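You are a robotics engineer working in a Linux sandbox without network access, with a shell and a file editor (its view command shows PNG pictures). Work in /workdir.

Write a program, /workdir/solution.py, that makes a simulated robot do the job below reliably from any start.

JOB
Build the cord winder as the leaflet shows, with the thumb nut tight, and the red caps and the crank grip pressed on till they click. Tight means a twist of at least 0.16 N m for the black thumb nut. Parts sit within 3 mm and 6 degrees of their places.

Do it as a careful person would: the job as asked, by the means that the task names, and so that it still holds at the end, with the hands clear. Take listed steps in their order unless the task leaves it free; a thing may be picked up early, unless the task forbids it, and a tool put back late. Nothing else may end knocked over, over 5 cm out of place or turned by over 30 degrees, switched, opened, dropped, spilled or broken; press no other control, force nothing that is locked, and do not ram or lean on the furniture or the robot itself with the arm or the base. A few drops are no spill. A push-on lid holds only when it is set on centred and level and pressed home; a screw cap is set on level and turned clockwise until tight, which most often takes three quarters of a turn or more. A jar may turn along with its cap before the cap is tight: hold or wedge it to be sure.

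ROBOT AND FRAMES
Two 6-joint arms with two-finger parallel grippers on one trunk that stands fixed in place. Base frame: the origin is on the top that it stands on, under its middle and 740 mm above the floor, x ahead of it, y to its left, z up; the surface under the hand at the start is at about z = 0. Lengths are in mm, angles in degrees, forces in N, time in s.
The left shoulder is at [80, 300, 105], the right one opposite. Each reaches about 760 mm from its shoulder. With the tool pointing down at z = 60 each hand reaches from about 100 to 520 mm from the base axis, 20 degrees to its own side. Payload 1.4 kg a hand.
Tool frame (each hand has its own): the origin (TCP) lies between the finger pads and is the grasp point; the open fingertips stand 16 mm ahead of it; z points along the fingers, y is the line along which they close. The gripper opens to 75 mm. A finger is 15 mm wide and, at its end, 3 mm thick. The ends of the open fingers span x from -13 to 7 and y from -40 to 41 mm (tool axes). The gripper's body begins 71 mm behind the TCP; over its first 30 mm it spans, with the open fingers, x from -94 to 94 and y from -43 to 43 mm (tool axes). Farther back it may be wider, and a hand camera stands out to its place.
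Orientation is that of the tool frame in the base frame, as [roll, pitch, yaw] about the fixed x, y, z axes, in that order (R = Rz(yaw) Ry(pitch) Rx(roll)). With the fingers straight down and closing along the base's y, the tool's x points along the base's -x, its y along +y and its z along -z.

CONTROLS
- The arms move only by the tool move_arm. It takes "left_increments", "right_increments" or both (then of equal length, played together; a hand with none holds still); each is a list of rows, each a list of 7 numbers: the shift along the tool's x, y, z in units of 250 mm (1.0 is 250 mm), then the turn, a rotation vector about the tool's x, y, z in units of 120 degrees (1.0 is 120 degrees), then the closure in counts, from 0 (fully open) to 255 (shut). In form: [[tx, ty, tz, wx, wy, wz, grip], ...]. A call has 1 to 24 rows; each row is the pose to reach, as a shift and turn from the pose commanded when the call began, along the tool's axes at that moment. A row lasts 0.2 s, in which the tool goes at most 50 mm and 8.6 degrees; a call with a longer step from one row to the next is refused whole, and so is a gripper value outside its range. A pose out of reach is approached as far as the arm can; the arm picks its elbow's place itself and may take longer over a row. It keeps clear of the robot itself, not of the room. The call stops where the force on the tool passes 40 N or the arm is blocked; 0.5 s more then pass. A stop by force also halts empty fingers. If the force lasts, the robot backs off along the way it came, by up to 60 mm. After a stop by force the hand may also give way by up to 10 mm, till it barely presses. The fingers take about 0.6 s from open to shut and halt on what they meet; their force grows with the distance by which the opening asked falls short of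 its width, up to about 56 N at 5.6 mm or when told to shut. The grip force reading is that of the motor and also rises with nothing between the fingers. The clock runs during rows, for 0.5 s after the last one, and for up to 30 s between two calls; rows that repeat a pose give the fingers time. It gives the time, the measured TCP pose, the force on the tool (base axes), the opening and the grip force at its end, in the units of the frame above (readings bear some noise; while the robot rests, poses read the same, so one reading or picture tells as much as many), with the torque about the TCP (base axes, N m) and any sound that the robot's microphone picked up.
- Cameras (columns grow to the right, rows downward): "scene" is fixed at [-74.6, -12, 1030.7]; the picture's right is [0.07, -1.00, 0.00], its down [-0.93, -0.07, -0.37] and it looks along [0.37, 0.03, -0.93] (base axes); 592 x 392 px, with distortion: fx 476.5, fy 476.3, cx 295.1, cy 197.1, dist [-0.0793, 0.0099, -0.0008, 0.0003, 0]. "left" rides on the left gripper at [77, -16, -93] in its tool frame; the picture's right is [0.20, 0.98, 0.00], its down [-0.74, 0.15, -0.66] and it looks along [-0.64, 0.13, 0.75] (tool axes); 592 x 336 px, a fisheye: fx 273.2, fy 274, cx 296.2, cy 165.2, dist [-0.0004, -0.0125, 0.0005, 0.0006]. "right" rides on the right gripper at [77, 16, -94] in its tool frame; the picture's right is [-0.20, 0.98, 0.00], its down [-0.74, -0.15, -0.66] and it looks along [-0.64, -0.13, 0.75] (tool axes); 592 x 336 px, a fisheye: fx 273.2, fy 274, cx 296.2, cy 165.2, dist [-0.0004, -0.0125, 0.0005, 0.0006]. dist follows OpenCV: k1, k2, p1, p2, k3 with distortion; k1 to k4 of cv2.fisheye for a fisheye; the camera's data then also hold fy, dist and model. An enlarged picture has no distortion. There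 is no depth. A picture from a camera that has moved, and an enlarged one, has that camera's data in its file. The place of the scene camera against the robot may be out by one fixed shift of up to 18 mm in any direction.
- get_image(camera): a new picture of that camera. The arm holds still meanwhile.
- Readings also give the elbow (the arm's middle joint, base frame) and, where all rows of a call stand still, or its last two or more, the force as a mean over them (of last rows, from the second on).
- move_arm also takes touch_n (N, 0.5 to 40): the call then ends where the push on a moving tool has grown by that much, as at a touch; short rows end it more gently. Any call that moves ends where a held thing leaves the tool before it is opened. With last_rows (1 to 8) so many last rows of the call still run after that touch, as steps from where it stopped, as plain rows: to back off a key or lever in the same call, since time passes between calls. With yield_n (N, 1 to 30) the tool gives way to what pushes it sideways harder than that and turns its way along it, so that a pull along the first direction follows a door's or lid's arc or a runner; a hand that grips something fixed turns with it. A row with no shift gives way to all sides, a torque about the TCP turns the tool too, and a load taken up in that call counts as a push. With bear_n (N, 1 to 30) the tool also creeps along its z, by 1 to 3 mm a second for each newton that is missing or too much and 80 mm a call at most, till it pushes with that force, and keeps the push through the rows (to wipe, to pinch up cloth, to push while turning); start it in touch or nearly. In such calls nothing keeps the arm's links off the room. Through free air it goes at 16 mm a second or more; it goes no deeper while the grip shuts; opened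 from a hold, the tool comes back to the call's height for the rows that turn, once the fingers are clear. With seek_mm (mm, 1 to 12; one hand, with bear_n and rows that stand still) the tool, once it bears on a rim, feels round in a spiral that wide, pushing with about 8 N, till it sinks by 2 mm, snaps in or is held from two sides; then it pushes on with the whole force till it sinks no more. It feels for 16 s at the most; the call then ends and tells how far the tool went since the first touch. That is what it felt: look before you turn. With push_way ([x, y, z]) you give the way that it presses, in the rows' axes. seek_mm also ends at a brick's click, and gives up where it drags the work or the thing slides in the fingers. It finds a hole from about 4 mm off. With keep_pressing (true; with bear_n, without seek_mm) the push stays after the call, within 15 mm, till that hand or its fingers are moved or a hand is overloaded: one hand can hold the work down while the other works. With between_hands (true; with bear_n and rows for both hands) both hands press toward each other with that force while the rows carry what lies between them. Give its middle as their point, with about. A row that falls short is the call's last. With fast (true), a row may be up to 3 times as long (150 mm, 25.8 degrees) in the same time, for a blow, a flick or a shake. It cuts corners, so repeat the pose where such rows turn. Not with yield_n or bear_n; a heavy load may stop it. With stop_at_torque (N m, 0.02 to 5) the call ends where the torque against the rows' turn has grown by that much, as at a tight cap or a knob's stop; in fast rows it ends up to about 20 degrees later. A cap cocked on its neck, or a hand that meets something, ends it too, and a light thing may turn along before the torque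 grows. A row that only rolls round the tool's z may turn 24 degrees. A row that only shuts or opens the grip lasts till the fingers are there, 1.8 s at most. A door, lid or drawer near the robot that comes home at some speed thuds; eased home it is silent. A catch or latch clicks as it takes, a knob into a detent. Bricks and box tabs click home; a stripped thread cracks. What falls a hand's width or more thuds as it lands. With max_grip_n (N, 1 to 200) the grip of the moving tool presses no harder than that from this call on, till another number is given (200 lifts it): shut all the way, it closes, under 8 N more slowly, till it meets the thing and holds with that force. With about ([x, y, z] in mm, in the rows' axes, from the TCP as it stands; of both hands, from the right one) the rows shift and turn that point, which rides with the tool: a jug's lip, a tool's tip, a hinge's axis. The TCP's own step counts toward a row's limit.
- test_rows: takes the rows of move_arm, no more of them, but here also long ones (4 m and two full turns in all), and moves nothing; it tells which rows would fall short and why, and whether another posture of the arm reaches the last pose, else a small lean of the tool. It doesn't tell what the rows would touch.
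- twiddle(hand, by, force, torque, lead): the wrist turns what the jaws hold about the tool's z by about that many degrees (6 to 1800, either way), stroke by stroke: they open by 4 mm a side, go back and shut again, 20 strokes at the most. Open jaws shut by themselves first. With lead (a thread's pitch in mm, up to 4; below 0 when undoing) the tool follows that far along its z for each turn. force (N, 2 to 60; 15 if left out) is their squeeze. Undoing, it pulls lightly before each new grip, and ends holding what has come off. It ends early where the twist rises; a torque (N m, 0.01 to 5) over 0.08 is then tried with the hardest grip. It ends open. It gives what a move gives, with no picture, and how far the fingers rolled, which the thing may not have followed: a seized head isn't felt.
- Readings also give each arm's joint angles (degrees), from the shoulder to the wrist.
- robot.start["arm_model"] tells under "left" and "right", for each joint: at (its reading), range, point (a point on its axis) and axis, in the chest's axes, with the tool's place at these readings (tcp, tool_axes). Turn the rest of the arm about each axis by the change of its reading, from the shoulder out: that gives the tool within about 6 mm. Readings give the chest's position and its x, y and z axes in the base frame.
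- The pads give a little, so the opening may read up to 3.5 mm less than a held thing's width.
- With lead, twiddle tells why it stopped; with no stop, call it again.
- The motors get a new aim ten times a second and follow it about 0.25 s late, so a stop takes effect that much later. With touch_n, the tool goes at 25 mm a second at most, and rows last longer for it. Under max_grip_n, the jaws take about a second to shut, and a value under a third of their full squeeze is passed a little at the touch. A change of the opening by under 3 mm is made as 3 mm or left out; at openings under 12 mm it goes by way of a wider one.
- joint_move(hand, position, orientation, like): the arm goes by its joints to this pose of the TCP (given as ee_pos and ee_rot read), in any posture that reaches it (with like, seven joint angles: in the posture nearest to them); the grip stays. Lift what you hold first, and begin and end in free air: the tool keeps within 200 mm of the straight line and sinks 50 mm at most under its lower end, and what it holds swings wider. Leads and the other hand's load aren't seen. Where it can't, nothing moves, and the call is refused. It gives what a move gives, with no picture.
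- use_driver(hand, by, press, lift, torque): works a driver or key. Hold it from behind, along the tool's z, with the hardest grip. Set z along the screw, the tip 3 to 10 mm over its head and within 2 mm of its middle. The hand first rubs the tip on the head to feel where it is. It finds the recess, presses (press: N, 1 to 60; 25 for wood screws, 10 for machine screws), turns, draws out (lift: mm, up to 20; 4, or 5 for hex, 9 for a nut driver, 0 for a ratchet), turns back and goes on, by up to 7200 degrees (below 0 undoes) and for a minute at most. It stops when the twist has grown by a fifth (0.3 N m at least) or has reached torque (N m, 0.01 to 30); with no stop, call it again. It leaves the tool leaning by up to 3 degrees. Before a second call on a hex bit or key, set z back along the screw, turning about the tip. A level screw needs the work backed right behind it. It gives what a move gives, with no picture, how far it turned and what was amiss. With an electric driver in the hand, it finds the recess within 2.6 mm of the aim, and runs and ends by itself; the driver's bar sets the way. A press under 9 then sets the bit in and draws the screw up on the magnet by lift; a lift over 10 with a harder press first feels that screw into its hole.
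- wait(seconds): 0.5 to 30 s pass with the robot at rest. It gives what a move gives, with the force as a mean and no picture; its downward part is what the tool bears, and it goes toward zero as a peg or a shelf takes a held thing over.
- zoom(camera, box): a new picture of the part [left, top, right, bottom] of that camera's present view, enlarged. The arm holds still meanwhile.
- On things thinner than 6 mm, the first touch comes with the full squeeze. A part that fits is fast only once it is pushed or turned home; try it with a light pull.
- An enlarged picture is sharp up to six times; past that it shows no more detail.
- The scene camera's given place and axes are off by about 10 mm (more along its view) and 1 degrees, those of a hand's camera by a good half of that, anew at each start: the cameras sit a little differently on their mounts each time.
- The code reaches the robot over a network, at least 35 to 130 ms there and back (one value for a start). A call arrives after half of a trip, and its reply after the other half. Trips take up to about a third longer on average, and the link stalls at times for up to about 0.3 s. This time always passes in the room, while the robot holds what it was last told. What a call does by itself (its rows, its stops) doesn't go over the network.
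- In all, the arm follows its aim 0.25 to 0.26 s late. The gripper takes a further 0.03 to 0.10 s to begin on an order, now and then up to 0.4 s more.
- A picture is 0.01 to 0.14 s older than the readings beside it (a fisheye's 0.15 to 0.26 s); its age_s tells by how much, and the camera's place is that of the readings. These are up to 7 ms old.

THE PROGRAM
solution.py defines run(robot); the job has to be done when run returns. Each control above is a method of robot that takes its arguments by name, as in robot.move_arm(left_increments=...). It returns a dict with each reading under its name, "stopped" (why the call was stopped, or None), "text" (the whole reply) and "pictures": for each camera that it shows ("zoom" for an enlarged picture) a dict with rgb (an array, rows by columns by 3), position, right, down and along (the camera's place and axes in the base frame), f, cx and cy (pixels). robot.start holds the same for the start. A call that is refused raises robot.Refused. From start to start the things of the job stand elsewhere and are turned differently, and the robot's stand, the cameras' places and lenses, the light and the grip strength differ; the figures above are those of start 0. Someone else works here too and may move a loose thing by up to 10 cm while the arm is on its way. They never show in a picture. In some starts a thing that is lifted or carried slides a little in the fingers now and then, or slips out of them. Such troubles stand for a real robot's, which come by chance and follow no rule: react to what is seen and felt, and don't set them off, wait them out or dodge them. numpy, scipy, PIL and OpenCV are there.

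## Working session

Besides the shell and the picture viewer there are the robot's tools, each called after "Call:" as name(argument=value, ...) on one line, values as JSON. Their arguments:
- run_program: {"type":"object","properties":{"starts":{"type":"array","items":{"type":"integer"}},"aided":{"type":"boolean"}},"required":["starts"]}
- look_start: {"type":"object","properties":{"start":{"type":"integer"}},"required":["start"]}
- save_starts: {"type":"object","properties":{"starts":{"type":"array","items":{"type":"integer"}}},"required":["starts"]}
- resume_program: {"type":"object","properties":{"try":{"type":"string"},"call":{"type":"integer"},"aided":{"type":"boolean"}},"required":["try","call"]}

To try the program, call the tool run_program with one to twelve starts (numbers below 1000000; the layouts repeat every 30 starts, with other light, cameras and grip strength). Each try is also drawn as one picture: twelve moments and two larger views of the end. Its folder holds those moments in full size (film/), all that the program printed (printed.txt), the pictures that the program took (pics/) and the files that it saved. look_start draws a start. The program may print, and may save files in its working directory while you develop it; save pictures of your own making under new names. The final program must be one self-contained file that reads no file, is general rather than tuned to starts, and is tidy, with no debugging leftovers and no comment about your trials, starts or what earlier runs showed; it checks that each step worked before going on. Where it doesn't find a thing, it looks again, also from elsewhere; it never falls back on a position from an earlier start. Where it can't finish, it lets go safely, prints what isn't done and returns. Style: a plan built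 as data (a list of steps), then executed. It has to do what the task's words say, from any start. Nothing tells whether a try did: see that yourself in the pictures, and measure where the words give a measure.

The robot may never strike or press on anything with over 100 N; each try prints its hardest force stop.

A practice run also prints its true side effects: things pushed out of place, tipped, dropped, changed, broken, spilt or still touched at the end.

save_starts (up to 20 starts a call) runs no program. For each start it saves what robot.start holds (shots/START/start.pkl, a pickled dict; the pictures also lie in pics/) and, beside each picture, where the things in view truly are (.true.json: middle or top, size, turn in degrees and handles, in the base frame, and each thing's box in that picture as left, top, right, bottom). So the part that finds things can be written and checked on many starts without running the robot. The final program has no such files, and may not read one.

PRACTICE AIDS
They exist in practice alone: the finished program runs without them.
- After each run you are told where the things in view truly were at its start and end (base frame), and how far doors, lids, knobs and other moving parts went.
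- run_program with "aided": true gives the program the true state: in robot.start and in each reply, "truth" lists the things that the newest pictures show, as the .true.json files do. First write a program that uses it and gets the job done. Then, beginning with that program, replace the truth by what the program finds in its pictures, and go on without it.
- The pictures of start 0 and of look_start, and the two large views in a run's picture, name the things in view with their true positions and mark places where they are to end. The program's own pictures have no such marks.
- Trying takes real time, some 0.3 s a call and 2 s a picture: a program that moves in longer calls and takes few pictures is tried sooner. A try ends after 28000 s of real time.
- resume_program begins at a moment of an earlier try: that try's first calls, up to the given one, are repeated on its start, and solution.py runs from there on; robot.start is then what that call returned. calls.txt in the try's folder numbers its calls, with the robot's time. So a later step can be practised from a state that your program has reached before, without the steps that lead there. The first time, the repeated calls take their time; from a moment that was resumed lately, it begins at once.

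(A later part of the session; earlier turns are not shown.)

```bash
cd /workdir && cat src/a_geom.py src/b_shapes.py
```

```text
"""Builds the cord winder with both arms, guided by the hand cameras.

Each hand camera is first calibrated on its own fingers and each arm on the base plate, whose
middle is the origin of the working frame. Lengths are in mm; poses are 4 x 4 matrices.
"""
import math
from functools import cached_property

import cv2
import numpy as np
from scipy.optimize import least_squares
from scipy.spatial import ConvexHull
from scipy.spatial.transform import Rotation

UP = np.array([0.0, 0.0, 1.0])
FAR = 30.0


# ------------------------------------------------------------------ poses

def shift(x=0.0, y=0.0, z=0.0):
    pose = np.eye(4)
    pose[:3, 3] = x, y, z
    return pose


def spin(axis, degrees):
    """A turn about the x (0), y (1) or z (2) axis."""
    pose = np.eye(4)
    i, j = (axis + 1) % 3, (axis + 2) % 3
    pose[i, i] = pose[j, j] = math.cos(math.radians(degrees))
    pose[j, i] = math.sin(math.radians(degrees))
    pose[i, j] = -pose[j, i]
    return pose


def inverse(pose):
    result = np.eye(4)
    result[:3, :3] = pose[:3, :3].T
    result[:3, 3] = -pose[:3, 3] @ pose[:3, :3]
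    return result


def carry(pose, points):
    return np.asarray(points, float) @ pose[:3, :3].T + pose[:3, 3]


def motion(step, centre):
    """The move that turns by step[3:] (radians) about centre and shifts by step[:3]."""
    pose = np.eye(4)
    pose[:3, :3] = cv2.Rodrigues(np.array(step[3:], float))[0]
    pose[:3, 3] = centre + np.asarray(step[:3]) - pose[:3, :3] @ centre
    return pose


def step_of(pose, centre):
    """The inverse of motion()."""
    turn = Rotation.from_matrix(pose[:3, :3]).as_rotvec()
    return np.r_[carry(pose, centre) - centre, turn]


def unit(vectors):
    return vectors / (np.linalg.norm(vectors, axis=-1, keepdims=True) + 1e-12)


def heading(vector):
    return math.degrees(math.atan2(vector[1], vector[0]))


def wrap(degrees, period=360.0):
    return (degrees + period / 2) % period - period / 2


def lean(pose):
    """The angle between the pose's z axis and the vertical."""
    return math.degrees(math.acos(np.clip(pose[2, 2], -1, 1)))


def aligning(axis, target):
    """The shortest turn (a rotation vector) that takes one unit vector to another."""
    normal = np.cross(axis, target)
    return unit(normal) * math.atan2(np.linalg.norm(normal), axis @ target)


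# ------------------------------------------------------------------ arm kinematics

SIDES = {"left": 1, "right": -1}
FINGERS_DOWN = spin(1, 180)
WRIST_TO_TOOL = FINGERS_DOWN @ shift(44, 0, 166.25)
UPPER_ARM, FOREARM, FOREARM_RISE, WRIST_LINK = 264.0, 245.0, 60.0, 74.0
JOINT_LOW = np.array([-140, -80, 8, -85, 8, -113])
JOINT_HIGH = np.array([165, 110, 168, 85, 172, 113])


def links(side, q):
    """Poses of the shoulder, the elbow, the forearm's end, the wrist and the tool."""
    shoulder = shift(60, 300 * side, 105) @ spin(2, -side * q[0]) @ shift(20)
    elbow = shoulder @ spin(1, q[1]) @ shift(z=UPPER_ARM)
    forearm = elbow @ spin(1, q[2] - 90) @ shift(FOREARM, 0, FOREARM_RISE)
    wrist = forearm @ spin(1, q[3] - 90) @ shift(z=-WRIST_LINK)
    tool = wrist @ spin(0, side * (q[4] - 90)) @ spin(2, side * q[5]) @ WRIST_TO_TOOL
    return shoulder, elbow, forearm, wrist, tool


def solve_joints(side, tool):
    """Joint angles for a tool pose; not numbers where it is out of reach."""
    wrist = shift(-60, -300 * side, -105) @ tool @ inverse(WRIST_TO_TOOL)
    swing = heading(wrist[:2, 3])
    wrist = spin(2, -swing) @ wrist
    pitch = math.atan2(wrist[0, 2], wrist[2, 2])
    out = wrist[0, 3] + WRIST_LINK * math.sin(pitch) - 20
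    up = wrist[2, 3] + WRIST_LINK * math.cos(pitch)
    span = math.hypot(out, up)
    cosine = (UPPER_ARM ** 2 + span ** 2 - FOREARM ** 2 - FOREARM_RISE ** 2) / (2 * UPPER_ARM * span)
    if abs(cosine) > 1:
        return np.full(6, np.nan)
    upper = math.atan2(out, up) - math.acos(cosine)
    fore = math.atan2(out - UPPER_ARM * math.sin(upper), up - UPPER_ARM * math.cos(upper))
    fore += math.atan2(FOREARM_RISE, FOREARM)
    q = np.degrees([0, upper, fore - upper, pitch - fore, -side * math.asin(np.clip(wrist[1, 2], -1, 1)),
                    side * math.atan2(wrist[1, 0], wrist[1, 1])])
    return q + [-side * swing, 0, 0, 180, 90, 0]


def joint_room(q):
    """Degrees left to the nearest joint limit; negative where the pose is out of reach."""
    return -90.0 if np.isnan(q[0]) else float(np.minimum(q - JOINT_LOW, JOINT_HIGH - q).min())


def hand_pose(position, bearing, tilt):
    """The tool at position, its fingers leaning by tilt from straight down toward the bearing."""
    return shift(*position) @ spin(2, bearing) @ spin(1, -tilt) @ FINGERS_DOWN


# ------------------------------------------------------------------ solids

class Solid:
    """A convex piece of a thing.

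    Its colour is None where it only hides what lies behind it; rim is the height of an edge that
    shows even where it isn't on the outline.
    """

    def __init__(self, points, colour=None, rim=np.nan):
        self.points, self.colour = np.array(points, float), colour
        hull = ConvexHull(self.points)
        self.faces = hull.equations
        face = np.repeat(np.arange(len(self.faces)), 3)
        corner = np.tile([0, 1, 2], len(self.faces))
        other = hull.neighbors.ravel()
        flatness = np.sum(self.faces[face, :3] * self.faces[other, :3], axis=1)
        real = (face < other) & (flatness < 1 - 1e-9)
        ends = np.c_[hull.simplices[face, (corner + 1) % 3], hull.simplices[face, (corner + 2) % 3]]
        self.edges, self.edge_faces = ends[real], np.c_[face, other][real]
        self.creased = np.all(self.points[self.edges, 2] == rim, axis=1)
        self.planes = self.faces[np.unique(self.faces.round(5), axis=0, return_index=True)[1]]
        self.centre = (self.points.min(0) + self.points.max(0)) / 2
        self.radius = np.linalg.norm(self.points - self.centre, axis=1).max()

    @cached_property
    def cloud(self):
        """Points some 5 mm apart that stand for the solid where clearances are reckoned."""
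        low, high = self.points.min(0), self.points.max(0)
        axes = [np.linspace(a, b, int((b - a) / 5) + 2) for a, b in zip(low, high)]
        grid = np.stack(np.meshgrid(*axes), axis=-1).reshape(-1, 3)
        depth = grid @ self.planes[:, :3].T + self.planes[:, 3]
        onto = grid - self.planes[depth.argmax(1), :3] * depth.max(1)[:, None]
        points = np.vstack([self.points, onto[np.abs(depth.max(1)) < 3]])
        return points[np.unique(np.round(points / 4), axis=0, return_index=True)[1]]

    def distance(self, points):
        """At least how far the nearest of the points is; negative where one lies inside."""
        spans = np.linalg.norm(points - self.centre, axis=1) - self.radius
        near = points[spans < FAR]
        return min(FAR, (near @ self.planes[:, :3].T + self.planes[:, 3]).max(1).min()) if len(near) else FAR

    def entry(self, origin, rays):
        """How far each ray runs before it enters the solid."""
        result = np.full(len(rays), np.inf)
        offset = self.centre - origin
        near = np.flatnonzero(offset @ offset - (rays @ offset) ** 2 < self.radius ** 2)
        if len(near):
            slope = rays[near] @ self.planes[:, :3].T + 1e-12
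            run = -(self.planes[:, :3] @ origin + self.planes[:, 3]) / slope
            enter = np.where(slope < 0, run, -np.inf).max(1)
            leave = np.where(slope > 0, run, np.inf).min(1)
            result[near] = np.where((enter < leave) & (enter > 0), enter, np.inf)
        return result


def lathe(profile, at=(0.0, 0.0)):
    """Corners of a turned piece whose profile is a list of (radius, height)."""
    count = 16 + 4 * int(3 * math.sqrt(max(radius for radius, _ in profile)))
    angle = np.arange(count) * 2 * math.pi / count
    return np.vstack([np.c_[at[0] + radius * np.cos(angle), at[1] + radius * np.sin(angle),
                            np.full(count, height)] for radius, height in profile])


def block(low, high, rounding=0.0):
    """Corners of a box with rounded edges."""
    low, high = np.array(low, float), np.array(high, float)
    signs = np.array([(x, y, z) for x in (-1, 1) for y in (-1, 1) for z in (-1, 1)])
    fan = [np.roll(way, k) for way in ((1, 0, 0), (1, 1, 0), (1, 0.41, 0), (0.41, 1, 0), (1, 1, 1))
           for k in range(3)]
    corner = (high - low) / 2 - rounding + unit(np.array(fan)) * rounding
    return np.unique(((low + high) / 2 + signs[:, None] * corner).reshape(-1, 3), axis=0)


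def hole(radius, height, at=(0.0, 0.0)):
    """The mouth of a hole in a face that looks up, just under that face."""
    return Solid(lathe([(radius - 0.5, height - 0.02), (radius, height + 0.02)], at), "hole")


def around(radius, first=0.0):
    """Six places evenly spread on a circle."""
    return [(radius * math.cos(angle), radius * math.sin(angle))
            for angle in np.radians(first + 60 * np.arange(6))]


class Body:
    def __init__(self, solids, pose):
        self.solids, self.pose = solids, pose

    def moved(self, move):
        return Body(self.solids, move @ self.pose)

    def corners(self):
        return carry(self.pose, np.vstack([solid.points for solid in self.solids]))

    def cloud(self):
        return carry(self.pose, np.vstack([solid.cloud for solid in self.solids]))


# ------------------------------------------------------------------ the things of the job

SHAFT, SHAFT_TOP = (0.0, 55.0), 140.8
PINS, PIN_TOP = [(21.0, -85.0), (-21.0, -85.0)], 86.2
STUDS, STUD_TOP = around(52.0, 30), 23.5
CRANK, CRANK_TOP = (-60.6, 0.0), 26.5

PLATE = [
    Solid(block((-64.9, -130, -1.5), (64.9, 130, 15.1), 4.2), "plate"),
    Solid(block((-41.9, -105.2, 5), (41.9, -64.8, 46.4), 3.4), "plate"),
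    Solid(lathe([(14.9, 8), (14.9, 20.4)], SHAFT), "plate"),
    Solid(lathe([(6, 10), (6, 126), (5.3, 126.7)], SHAFT), "steel"),
    Solid(lathe([(3.9, 110), (3.9, SHAFT_TOP - 0.7), (3.2, SHAFT_TOP)], SHAFT), "steel"),
    *[Solid(lathe([(4, 35), (4, PIN_TOP - 0.7), (3.3, PIN_TOP)], at), "steel") for at in PINS],
    *[Solid(lathe([(4.8, 15), (4.3, 16.2), (2.2, 17.4)], (x, y)), "steel") for x in (-54, 54) for y in (-119, 119)],
]
LEAFLET_WIDTH, LEAFLET_LEAN = 424.0, shift(z=3) @ spin(1, 30)
LEAFLET = [Solid(carry(LEAFLET_LEAN, block((-2, -215, -3), (2, 215, 303))))]


def disc(colour, hub_top):
    return [Solid(lathe([(74.3, 0), (75, 0.7), (75, 7.3), (74.3, 8)]), colour),
            Solid(lathe([(15, 2), (15, hub_top - 0.7), (14.3, hub_top)]), colour), hole(6.4, hub_top)]


class Kind:
    """A kind of loose part. It stands on z = 0 and is gripped where it is width wide, with the
    fingertips at the height tips."""

    def __init__(self, name, count, width, tips, solids):
        self.name, self.count, self.width, self.tips, self.solids = name, count, width, tips, solids
        corners = np.vstack([solid.points for solid in solids])
        self.radius, self.height = np.hypot(*corners[:, :2].T).max(), corners[:, 2].max()
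        self.colour = solids[0].colour
        self.marks = np.array([solid.centre for solid in solids if np.hypot(*solid.centre[:2]) > 5])


ROLLER = Kind("grey roller", 2, 34, 10, [
    Solid(lathe([(16.8, 0), (17, 0.2), (17, 6.7), (15, 15.01)]), "grey"),
    Solid(lathe([(15, 14.99), (17, 23.3), (17, 29.8), (16.8, 30)]), "grey", rim=29.8), hole(4.7, 29.3)])
CAP = Kind("red cap", 2, 18, 3, [Solid(lathe([(8.7, 0), (9, 0.3), (9, 12.4), (6.8, 16)]), "red")])
RING = Kind("white ring", 2, 30, 1.5, [
    Solid(lathe([(14.3, 0), (15, 0.7), (15, 9.3), (14.8, 9.8), (14.3, 10)]), "white", rim=9.8), hole(6.4, 9.2)])
PEG = Kind("blue peg", 6, 20, 26, [
    Solid(lathe([(10, 0), (10, 50)]), "blue"), Solid(lathe([(5.1, 45), (5.1, 58.5), (3.05, 62)]), "blue")])
NUT = Kind("black thumb nut", 1, 34, 5, [
    Solid(lathe([(16.8, 6), (17, 18)]), "black", rim=18), Solid(lathe([(10, 0), (10, 7)]), "black"), hole(4.3, 18)])
GRIP = Kind("green crank grip", 1, 22, 12, [Solid(lathe([(10.8, 0), (11, 0.2), (11, 33), (8, 40)]), "green")])
ORANGE = Kind("orange disc", 1, 30, 12, disc("orange", 32) + [
    Solid(lathe([(5, 2), (5, STUD_TOP - 3.3), (3.4, STUD_TOP)], at), "steel") for at in STUDS])
YELLOW = Kind("yellow disc", 1, 30, 11, disc("yellow", 28) + [hole(5.7, 8, at) for at in STUDS] + [
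    Solid(lathe([(3.6, 2), (3.6, CRANK_TOP - 0.8), (3, CRANK_TOP)], CRANK), "steel")])
KINDS = [ORANGE, YELLOW, PEG, GRIP, CAP, NUT, ROLLER, RING]


# ------------------------------------------------------------------ the hands

# Cross-sections of the finger on the +y side, from its tip to its root.
FINGER_SECTIONS = np.array([
    [(5.97, 0, 16), (5.97, 3.01, 16), (-6.66, 0, 15.32), (-6.66, 2.6, 15.32)],
    [(6.25, 0.6, -10.65), (6.25, 7.39, -10.65), (-30.26, 1.12, -10.39), (-30.26, 5, -10.39)],
    [(6.66, 1.44, -47.82), (6.66, 22.47, -47.82), (-56.21, 2.48, -42.4), (-56.21, 8, -42.4)],
    [(6.01, 1.76, -61.94), (6.01, 24.4, -61.94), (-64.34, 3.28, -61.43), (-64.34, 20.4, -61.43)]])
FINGERS = {side: [Solid(FINGER_SECTIONS[k:k + 2].reshape(-1, 3) * [1, side, 1], "black" if k < 2 else None)
                  for k in range(3)] + [Solid(block((-94, side * 12 - 13, -80), (9, side * 12 + 13, -57)))]
           for side in (1, -1)}
PALM = [Solid(block((-95, -46, -97), (9, 46, -62))), Solid(block((-95, -30, -200), (-13, 30, -95), 12))]
WRIST_MOTOR = Solid(block((-45, -35, -33), (98, 35, 110), 15))
FULL_OPENING = 75.0


def fingers(tool, opening):
    return [Body(FINGERS[side], tool @ shift(y=side * opening / 2)) for side in (1, -1)]


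def camera_solids(mount):
    """The camera at its place on the hand, and the bar that holds it."""
    case = carry(mount, block((-16, -16, -34), (16, 16, 3)))
    bar = np.vstack([carry(mount, block((-9, -9, -34), (9, 9, -20))), block((-20, -10, -144), (-10, 10, -126))])
    return [Solid(case), Solid(bar)]
```

```bash
cd /workdir && cat src/c_vision.py src/d_arm.py
```

```text
# ------------------------------------------------------------------ pictures

def ramp(values, zero, one):
    return np.clip((values - zero) / (one - zero), 0, 1)


# How much a pixel looks like each colour, from the logarithms of its red and blue over its
# green and of its brightness, all against the grey of the table.
COLOURS = {
    "red": lambda r, b, v: ramp(r, 0.4, 0.9) * ramp(b, -0.6, -0.35),
    "orange": lambda r, b, v: ramp(r, 0.25, 0.4) * ramp(b, -0.4, -0.75),
    "yellow": lambda r, b, v: ramp(r, 0.42, 0.3) * ramp(r, -0.25, -0.1) * ramp(b, -0.45, -0.9),
    "blue": lambda r, b, v: ramp(b, 0.2, 0.45) * ramp(r, -0.1, -0.3),
    "green": lambda r, b, v: ramp(r, -0.45, -0.7) * ramp(b, -0.33, -0.5),
    "plate": lambda r, b, v: ramp(r, -0.1, -0.24) * ramp(b, 0.1, 0.0) * ramp(b, -0.65, -0.45),
    "white": lambda r, b, v: ramp(v, 0.04, 0.16) * ramp(np.hypot(r, b), 0.3, 0.2),
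    "grey": lambda r, b, v: ramp(v, -0.15, -0.35) * ramp(v, -1.7, -1.3) * ramp(np.hypot(r, b), 0.3, 0.18),
    "black": lambda r, b, v: ramp(v, -0.6, -1.0) * ramp(np.hypot(r, b), 0.4, 0.25),
}


def table_grey(rgb):
    """The logarithm of the table's colour in a picture that shows much of it."""
    logs = np.log(rgb[::4, ::4].reshape(-1, 3) + 4.0)
    plain = logs[(np.ptp(logs, axis=1) < 0.3) & (logs[:, 1] > math.log(70))]
    return np.median(plain, axis=0)


def sample(image, pixels):
    """The image at an array of (column, row) places."""
    flat = np.nan_to_num(pixels.reshape(-1, 2)).astype(np.float32)
    padded = np.resize(flat, (len(flat) // 512 + 1, 512, 2))
    values = cv2.remap(image, padded, None, cv2.INTER_LINEAR, borderMode=cv2.BORDER_REPLICATE)
    return values.reshape(-1, *image.shape[2:])[:len(flat)].reshape(pixels.shape[:-1] + image.shape[2:])


class View:
    """An enlarged picture, the pose of its camera and the bodies of the hand that carries it."""

    def __init__(self, picture, camera, hand, grey):
        self.image = cv2.GaussianBlur(picture["rgb"].astype(np.float32), (0, 0), 0.8)
        self.focal, self.middle = picture["f"], np.array([picture["cx"], picture["cy"]])
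        self.size = np.array(self.image.shape[1::-1])
        self.camera, self.hand, self.grey, self.maps = camera, hand, grey, {}

    def local(self, points):
        return (points - self.camera[:3, 3]) @ self.camera[:3, :3]

    def project(self, points):
        local = self.local(points)
        return self.focal * local[..., :2] / np.maximum(local[..., 2:], 1e-3) + self.middle

    def rays(self, pixels):
        flat = (np.atleast_2d(pixels) - self.middle) / self.focal
        return unit(np.c_[flat, np.ones(len(flat))] @ self.camera[:3, :3].T)

    def shows(self, pixels, border=0):
        return np.all((pixels > border) & (pixels < self.size - 1 - border), axis=-1)

    def scale(self, points):
        """Pixels to a millimetre at these points; none behind the camera."""
        depth = self.local(points)[..., 2]
        return self.focal / np.maximum(depth, 20) * (depth > 20)

    def near(self, body, others, reach=10.0):
        """Those of the others that may lie before or behind the body, or within reach of that."""
        def box(corners, margin):
            pixels = self.project(corners)
            return pixels.min(0) - margin, pixels.max(0) + margin

        low, high = box(body.corners(), reach * self.scale(body.pose[:3, 3]))
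        boxes = [box(other.corners(), 0) for other in others]
        return [other for other, (first, last) in zip(others, boxes) if np.all((first < high) & (last > low))]

    def clarity(self, body, others):
        """How well the view shows the body: its scale, lessened by what is hidden or out of the picture."""
        points = body.cloud()
        points = points[::len(points) // 60 + 1]
        pixels = self.project(points)
        if not self.shows(pixels).any():
            return 0.0
        reach = self.cast(self.near(body, others + self.hand), pixels)[0]
        seen = self.shows(pixels, 4) & (reach > np.linalg.norm(points - self.camera[:3, 3], axis=1) - 3)
        return self.scale(points).mean() * seen.mean() ** 4

    def colour(self, name):
        """For each pixel, how much it looks like the named colour (0 to 1)."""
        if name not in self.maps:
            logs = np.log(self.image + 4) - self.grey
            red, blue, value = logs[..., 0] - logs[..., 1], logs[..., 2] - logs[..., 1], logs[..., 1]
            if name in ("white", "grey"):
                value = value - self.shade(value, np.hypot(red, blue))
            self.maps[name] = COLOURS[name](red, blue, value).astype(np.float32)
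        return self.maps[name]

    def shade(self, value, tint):
        """The slowly changing brightness of the bare table."""
        bare = ((tint < 0.1) & (value > -0.45) & (value < 0.2))[::8, ::8].astype(np.float32)
        width = max(6.0, self.focal / 80)
        total = cv2.GaussianBlur(bare * value[::8, ::8].astype(np.float32), (0, 0), width)
        return cv2.resize(total / (cv2.GaussianBlur(bare, (0, 0), width) + 0.02), tuple(self.size))

    def cover(self, bodies, grow=0):
        """A mask of the pixels that the bodies take up."""
        mask = np.zeros(self.image.shape[:2], np.uint8)
        for body in bodies:
            for solid in body.solids:
                points = carry(body.pose, solid.points)
                points = points[self.local(points)[:, 2] > 5]
                if len(points) > 2:
                    corners = np.clip(self.project(points), -20000, 20000).round().astype(np.int32)
                    cv2.fillConvexPoly(mask, cv2.convexHull(corners), 1)
        return cv2.dilate(mask, np.ones((2 * grow + 1, 2 * grow + 1), np.uint8))

    def cast(self, bodies, pixels):
        """For each pixel, the distance to the first solid behind it and that solid's number."""
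        rays = self.rays(pixels)
        reach, owner, number = np.full(len(rays), np.inf), np.full(len(rays), -1), 0
        for body in bodies:
            origin, turned = carry(inverse(body.pose), self.camera[:3, 3]), rays @ body.pose[:3, :3]
            for solid in body.solids:
                run = solid.entry(origin, turned) - (2.5 if solid.colour == "hole" else 0)
                owner[run < reach] = number
                reach = np.minimum(reach, run)
                number += 1
        return reach, owner


class Outline:
    """Places on the edges of the targets that a view should show, with their outward normals."""

    def __init__(self, view, targets, others, gap=4.0):
        solids = [(body, solid) for body in targets + others for solid in body.solids]
        own = sum(len(body.solids) for body in targets)
        rows = np.vstack([np.empty((0, 8))] + [self.trace(view, body, solid, number, gap)
                                               for number, (body, solid) in enumerate(solids[:own])
                                               if solid.colour])
        rows = rows[view.shows(view.project(rows[:, :3]), 4) & (view.local(rows[:, :3])[:, 2] > 10)]
        pixels, normals = view.project(rows[:, :3]), rows[:, 3:5]
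        reach, owner = view.cast(targets + others, np.vstack([pixels - normals, pixels + 2 * normals]))
        colours = np.array([solid.colour or "" for _, solid in solids] + ["none"])
        inner, outer = colours[owner].reshape(2, -1)
        behind = reach[len(rows):] - np.linalg.norm(rows[:, :3] - view.camera[:3, 3], axis=1)
        crease = (rows[:, 6] > 0) & (owner[len(rows):] == rows[:, 5])
        border = (behind > 2) | ((inner != outer) & (behind > -3) & (owner[len(rows):] < own))
        keep = (owner[:len(rows)] == rows[:, 5]) & (crease | ((rows[:, 6] == 0) & border))
        self.points, self.normals, self.pixels = rows[keep, :3], normals[keep], pixels[keep]
        self.solid, self.edge = rows[keep, 5].astype(int), rows[keep, 7]
        self.inner, self.outer = inner[keep], outer[keep]

    @staticmethod
    def trace(view, body, solid, number, gap):
        eye = carry(inverse(body.pose), view.camera[:3, 3])
        facing = (solid.faces[:, :3] @ eye + solid.faces[:, 3] > 0)[solid.edge_faces]
        crease = facing.all(1)
        chosen = np.flatnonzero((facing[:, 0] != facing[:, 1]) | (crease & solid.creased))
        first, second = solid.points[solid.edges[chosen].T]
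        across = np.cross(unit(first - eye), unit(second - eye))
        lengths = view.focal * np.linalg.norm(across, axis=1)
        starts = np.r_[0, np.cumsum(lengths)]
        marks = np.arange(gap / 2, starts[-1], gap)
        edge = np.searchsorted(starts, marks) - 1
        along = (marks - starts[edge]) / lengths[edge]
        points = first[edge] + (second - first)[edge] * along[:, None]
        outward = across[edge] * np.sign(np.sum(across[edge] * (points - solid.centre), axis=1))[:, None]
        normals = unit((outward @ body.pose[:3, :3].T @ view.camera[:3, :3])[:, :2])
        return np.c_[carry(body.pose, points), normals, np.full(len(marks), number),
                     crease[chosen][edge], chosen[edge] + along]

    def profiles(self, image, steps):
        """The image along each normal, averaged a little along the edge."""
        lines = self.pixels[:, None] + self.normals[:, None] * steps[:, None]
        tangents = (self.normals[:, ::-1] * [-1, 1])[:, None]
        return sum(sample(image, lines + tangents * side) for side in (-1.5, 0, 1.5)) / 3

    def offsets(self, view, window, by_colour):
        """How far out the picture's edge lies at each place, and whether one was found there."""
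        pitch = max(0.5, window / 12)
        steps = np.arange(-round(window / pitch) - 2, round(window / pitch) + 3) * pitch
        if by_colour:
            strength = np.zeros((len(self.pixels), len(steps) - 4))
            for name in set(self.inner) & set(COLOURS):
                chosen = (self.inner == name) & (self.outer != name)
                level = self.profiles(view.colour(name), steps)[chosen]
                strength[chosen] = level[:, :-4] - level[:, 4:]
            least = 0.2
        else:
            level = self.profiles(view.image, steps)
            strength = np.linalg.norm(level[:, 4:] - level[:, :-4], axis=2)
            least = 3.0 + 0.02 * level.mean(axis=(1, 2))
        steps = steps[2:-2]
        before, at, after = strength[:, :-2], strength[:, 1:-1], strength[:, 2:]
        merit = np.where((at >= before) & (at > after), at * np.exp(-(steps[1:-1] / window) ** 2), 0)
        best = np.arange(len(merit)), merit.argmax(1)
        bend = np.minimum(before[best] - 2 * at[best] + after[best], -1e-6)
        fine = np.clip(0.5 * (before[best] - after[best]) / bend, -0.5, 0.5)
        return steps[1:-1][best[1]] + fine * pitch, (merit[best] > 0) & (at[best] > least)

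    def gradients(self, view):
        """Pixels along each normal for a millimetre's shift of its place."""
        local = view.local(self.points)
        away = -np.sum(self.normals * local[:, :2], axis=1) / local[:, 2]
        return (view.focal / local[:, 2:] * np.c_[self.normals, away]) @ view.camera[:3, :3].T


class Fit:
    """The rigid move that brings targets onto their edges in one or more views.

    shots: (view, targets, others) each; spread: how far the move about centre may go (mm for
    the shift, degrees for the turn); windows: pixels searched in each round, first by colour
    and then by contrast; axes: a pose along whose axes the spread is given.
    """

    def __init__(self, shots, centre, spread, colour_windows=(), windows=(5, 4, 3, 2.5, 2, 2), axes=np.eye(4)):
        self.centre, self.move = centre, np.eye(4)
        turned = np.kron(np.eye(2), axes[:3, :3])
        prior = turned @ np.diag(1 / np.r_[spread[:3], np.radians(spread[3:])] ** 2) @ turned.T
        rounds = [(window, True) for window in colour_windows] + [(window, False) for window in windows]
        for window, by_colour in rounds:
            slopes, offsets, found, noise = self.measure(shots, window, by_colour)
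            step, pull = np.zeros(6), prior @ step_of(self.move, centre)
            for limit in window * np.array([1.2, 0.9, 0.7]):
                misfit = offsets - slopes @ step
                weights = found * np.clip(1 - (misfit / limit) ** 2, 0, 1) ** 2 / noise ** 2
                self.information = slopes.T @ (slopes * weights[:, None])
                step = np.linalg.solve(self.information + prior, slopes.T @ (weights * offsets) - pull)
            self.move = motion(step, carry(self.move, centre)) @ self.move
        self.matched = found & (np.abs(offsets - slopes @ step) < 1.2 * noise)
        self.count = len(found)
        self.quality = self.matched.sum() / (self.count + 5.0)

    def measure(self, shots, window, by_colour):
        columns, self.outlines = [], []
        for view, targets, others in shots:
            outline = Outline(view, [body.moved(self.move) for body in targets], others)
            gradients = outline.gradients(view)
            slopes = np.c_[gradients, np.cross(outline.points - carry(self.move, self.centre), gradients)]
            noise = np.hypot(0.3 * window, 0.06 * np.linalg.norm(gradients, axis=1))
            columns.append((slopes, *outline.offsets(view, window, by_colour), noise))
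            self.outlines.append(outline)
        return [np.concatenate(column) for column in zip(*columns)]


def search(view, targets, others, centre, reach, level):
    """The shift, within reach, at which the targets best match the view in edges and colour.

    With level the shift is horizontal, else square to the line of sight.
    """
    outline = Outline(view, targets, others)
    if len(outline.pixels) < 12:
        return np.eye(4)
    scale = view.focal / view.local(centre)[2]
    coarse = max(1, round(np.ptp(outline.pixels, axis=0).max() / 60))
    half = int(reach * scale / coarse) + 1

    def shrunk(image):
        image = image[:view.size[1] // coarse * coarse, :view.size[0] // coarse * coarse]
        return cv2.resize(image, None, fx=1 / coarse, fy=1 / coarse, interpolation=cv2.INTER_AREA)

    hidden = shrunk(view.cover(view.hand, coarse).astype(np.float32)) > 0

    def total(image, pixels):
        image = cv2.copyMakeBorder(np.where(hidden, 0.3, image), *[half + 4] * 4, cv2.BORDER_CONSTANT, value=0.3)
        cells = np.round((pixels + 0.5) / coarse - 0.5).astype(int) + 4
        return sum(image[y:y + 2 * half + 1, x:x + 2 * half + 1] for x, y in cells)

    logs = shrunk(np.log(view.image + 12))
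    across, down = cv2.Sobel(logs, -1, 1, 0) / 8, cv2.Sobel(logs, -1, 0, 1) / 8
    slopes = [np.linalg.norm(math.cos(angle) * across + math.sin(angle) * down, axis=2)
              for angle in np.arange(6) * math.pi / 6]
    facing = np.round(np.arctan2(outline.normals[:, 1], outline.normals[:, 0]) * 6 / math.pi).astype(int) % 6
    score = np.zeros((2 * half + 1, 2 * half + 1))
    for k in range(6):
        edges = np.tanh(np.maximum(slopes[k] - 0.7 * slopes[k - 3], 0) / 0.06)
        score += total(edges + cv2.dilate(edges, np.ones((3, 3))), outline.pixels[facing == k])
    for name in set(outline.inner) & set(COLOURS):
        chosen = (outline.inner == name) & (outline.outer != name)
        colour, inward = shrunk(view.colour(name)), 2.5 * coarse * outline.normals[chosen]
        score += 1.5 * total(colour, outline.pixels[chosen] - inward)
        score += total(1 - colour, outline.pixels[chosen] + inward)
    row, column = np.unravel_index(score.argmax(), score.shape)
    ray = view.rays(view.project(centre) + coarse * np.array([column - half, row - half]))[0]
    offset = centre - view.camera[:3, 3]
    run = offset[2] / min(ray[2], -0.05) if level else np.linalg.norm(offset)
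    return shift(*(run * ray - offset))


# ------------------------------------------------------------------ one arm

# How far each joint trails its command while it slides (degrees).
JOINT_LAG = np.array([0.15, 0.4, 0.4, 0.3, 0.3, 0.25])
# How far the arm's calibration may go: its stand (shift, turn), joints 2 to 6, the hand (shift, turn)
# and the lean of its foot.
CALIBRATION_SPREAD = np.array([60, 60, 5, 20, 1, 1, 3, 3, 3, 1.5, 1.5, 2, 0.3, 0.3, 0.3, 0.4, 1.2])


class Trouble(Exception):
    """A step didn't work out; the text says what was seen or felt."""


class Arm:
    """Moves one arm in the working frame and takes pictures with its camera."""

    def __init__(self, robot, name):
        self.robot, self.name, self.side = robot, name, SIDES[name]
        self.reply, self.lens = robot.start, robot.start["pictures"][name]
        self.aim = self.reading()
        self.bias, self.grip, self.heard = np.zeros(6), 0, ""
        camera = shift(*self.lens["position"])
        axes = np.array([self.lens[axis] for axis in ("right", "down", "along")]).T
        camera[:3, :3] = Rotation.from_matrix(axes).as_matrix()
        self.set_mount(inverse(self.aim) @ camera)
        self.grey = table_grey(self.lens["rgb"])
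        self.set_calibration(np.zeros(len(CALIBRATION_SPREAD)))
        self.load = None

    def set_mount(self, mount):
        self.mount, self.solids = mount, PALM + camera_solids(mount)

    def set_calibration(self, values):
        self.calibration = values
        foot = np.array([60, 300 * self.side, 0])
        leaning = motion(np.radians([0, 0, 0, *values[15:], 0]), foot)
        self.stand = inverse(shift(*values[:3]) @ spin(2, values[3])) @ leaning
        self.foot = carry(self.stand, foot)[:2]
        self.offsets = np.r_[0, values[4:9]]
        self.hand = motion(np.r_[values[9:12], np.radians(values[12:15])], np.zeros(3))

    def correct(self, move, view):
        """Takes the arm, and the view that it has just taken, to be off by this move hereabouts."""
        self.stand = move @ self.stand
        view.camera, view.hand = move @ view.camera, [body.moved(move) for body in view.hand]

    def reading(self):
        pose = shift(*self.reply[self.name + "_ee_pos"])
        pose[:3, :3] = Rotation.from_euler("xyz", self.reply[self.name + "_ee_rot"], degrees=True).as_matrix()
        return pose

    @property
    def joints(self):
        return solve_joints(self.side, self.reading())

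    @property
    def opening(self):
        return self.reply[self.name + "_width"]

    @property
    def tool(self):
        return self.tool_at(self.joints)

    def tool_at(self, q):
        return self.stand @ links(self.side, q + self.offsets)[-1] @ self.hand

    def joints_for(self, tool):
        return solve_joints(self.side, inverse(self.stand) @ tool @ inverse(self.hand)) - self.offsets

    def bearing_to(self, point):
        """The direction in which the arm points when it reaches for the point."""
        return heading(point[:2] - self.foot)

    def reach_to(self, point):
        return np.linalg.norm(point[:2] - self.foot)

    def command(self, path, **options):
        """Sends the joint angles of the path as rows; tells whether it ran to its end."""
        poses = [links(self.side, q)[-1] for q in path]
        self.heard = ""
        for first in range(0, len(poses), 24):
            steps = [step_of(inverse(self.aim) @ pose, np.zeros(3)) for pose in poses[first:first + 24]]
            rows = [[*(step[:3] / 250).tolist(), *(np.degrees(step[3:]) / 120).tolist(), self.grip] for step in steps]
            self.reply = self.robot.move_arm(**{self.name + "_increments": rows}, **options)
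            self.heard += str(self.reply.get("heard") or "")
            self.aim = poses[first:first + 24][-1]
            if self.reply["stopped"]:
                self.aim, self.bias = self.reading(), np.zeros(6)
                return False
        return True

    def follow(self, waypoints, pace=30.0, free=True, **options):
        """Goes through joint waypoints by at most pace mm a row, making up for the joints' lag."""
        start = self.joints
        path, last, sliding = [], solve_joints(self.side, self.aim), np.zeros(6)
        for before, q in zip([start] + waypoints, waypoints):
            sliding = np.clip((q - before) / 0.25, -1, 1)
            goal = q + self.bias + JOINT_LAG * sliding
            path += self.between(last, goal, pace)
            last = goal
        done = self.command(path + [last], **options)
        if done and free:
            moved = np.abs(waypoints[-1] - ([start] + waypoints)[-2]) > 0.8
            self.bias += np.where(moved, 0.4, 0.15) * np.clip(waypoints[-1] - self.joints, -1.5, 1.5)
        return done

    def between(self, first, last, pace):
        """Evenly spaced joint angles after first and up to last, no row longer than pace."""
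        count = 1
        while True:
            path = [first + (last - first) * k / count for k in range(count + 1)]
            poses = [links(self.side, q)[-1] for q in path]
            steps = np.array([step_of(inverse(a) @ b, np.zeros(3)) for a, b in zip(poses, poses[1:])])
            longest = max(np.linalg.norm(steps[:, :3], axis=1).max() / pace,
                          np.degrees(np.linalg.norm(steps[:, 3:], axis=1).max()) / min(8.0, 2 + pace / 4))
            if longest <= 1:
                return path[1:]
            count = max(count + 1, int(count * longest))

    def line(self, goal, pace=10.0, free=True, **options):
        """Takes the tool straight to the goal."""
        start = self.tool
        step = step_of(goal @ inverse(start), start[:3, 3])
        count = int(max(np.linalg.norm(step[:3]) / 25, np.degrees(np.linalg.norm(step[3:])) / 8)) + 1
        waypoints = [self.joints_for(motion(step * k / count, start[:3, 3]) @ start) for k in range(1, count + 1)]
        if min(map(joint_room, waypoints)) < -3:
            raise Trouble(f"the {self.name} arm can't reach that far")
        return self.follow(waypoints, pace, free, **options)

    def settle(self, goal, within, tries=4):
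        """Goes to the goal and corrects till the tool is within so many mm of it."""
        for _ in range(tries):
            self.line(goal)
            if np.linalg.norm(self.tool[:3, 3] - goal[:3, 3]) < within:
                return

    def set_opening(self, opening, **options):
        self.grip = int(round(255 * (1 - np.clip(opening / FULL_OPENING, 0, 1))))
        self.command([solve_joints(self.side, self.aim)] * 2, **options)

    def pixels(self, points):
        """Where points of the working frame lie in the camera's plain picture."""
        local = carry(inverse(self.tool @ self.mount), np.atleast_2d(points))
        angle = np.minimum(np.arctan2(np.hypot(local[:, 0], local[:, 1]), local[:, 2]), 1.3)
        bent = angle * (1 + np.polyval([*self.lens["dist"][::-1], 0], angle ** 2))
        flat = unit(local[:, :2]) * bent[:, None]
        return flat * [self.lens["f"], self.lens["fy"]] + [self.lens["cx"], self.lens["cy"]]

    def view(self, box):
        """An enlarged picture of the box."""
        reply = self.robot.zoom(camera=self.name, box=[float(edge) for edge in box])
        tool = self.tool
        hand = fingers(tool, self.opening) + [Body(PALM, tool)]
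        return View(reply["pictures"]["zoom"], tool @ self.mount, hand, self.grey)

    def view_of(self, points, margin=8.0):
        """An enlarged picture that takes in the points, as far as the camera sees them."""
        size = np.array(self.lens["rgb"].shape[1::-1])
        pixels = np.clip(self.pixels(points), 0, size)
        low, high = pixels.min(0), pixels.max(0)
        half = np.clip((high - low).max() / 2 + margin, 45, size[1] / 2)
        middle = np.clip((low + high) / 2, half, size - half)
        return self.view(np.r_[middle - half, middle + half])

    def calibrate_camera(self):
        """Finds the camera's place on the hand from pictures of the fingers at two openings."""
        views = []
        for opening in (FULL_OPENING, FULL_OPENING / 2):
            self.set_opening(opening)
            views.append(self.view((150, 70, 440, 336)))
        self.grey = table_grey(views[0].image)
        for view in views:
            view.grey = self.grey
        tool, shots = self.tool, []
        for view in views:
            to_last = views[-1].camera @ inverse(view.camera)
            view.camera = views[-1].camera
            shots.append((view, [body.moved(to_last) for body in view.hand[:2]], []))
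        fit = Fit(shots, views[-1].camera[:3, 3], [8, 8, 8, 0.5, 0.5, 0.5], (60, 45, 30, 20, 14, 10, 7))
        if fit.quality < 0.5:
            raise Trouble(f"the {self.name} camera doesn't show the fingers where they should be")
        self.set_mount(inverse(fit.move @ tool) @ tool @ self.mount)
        return fit
```

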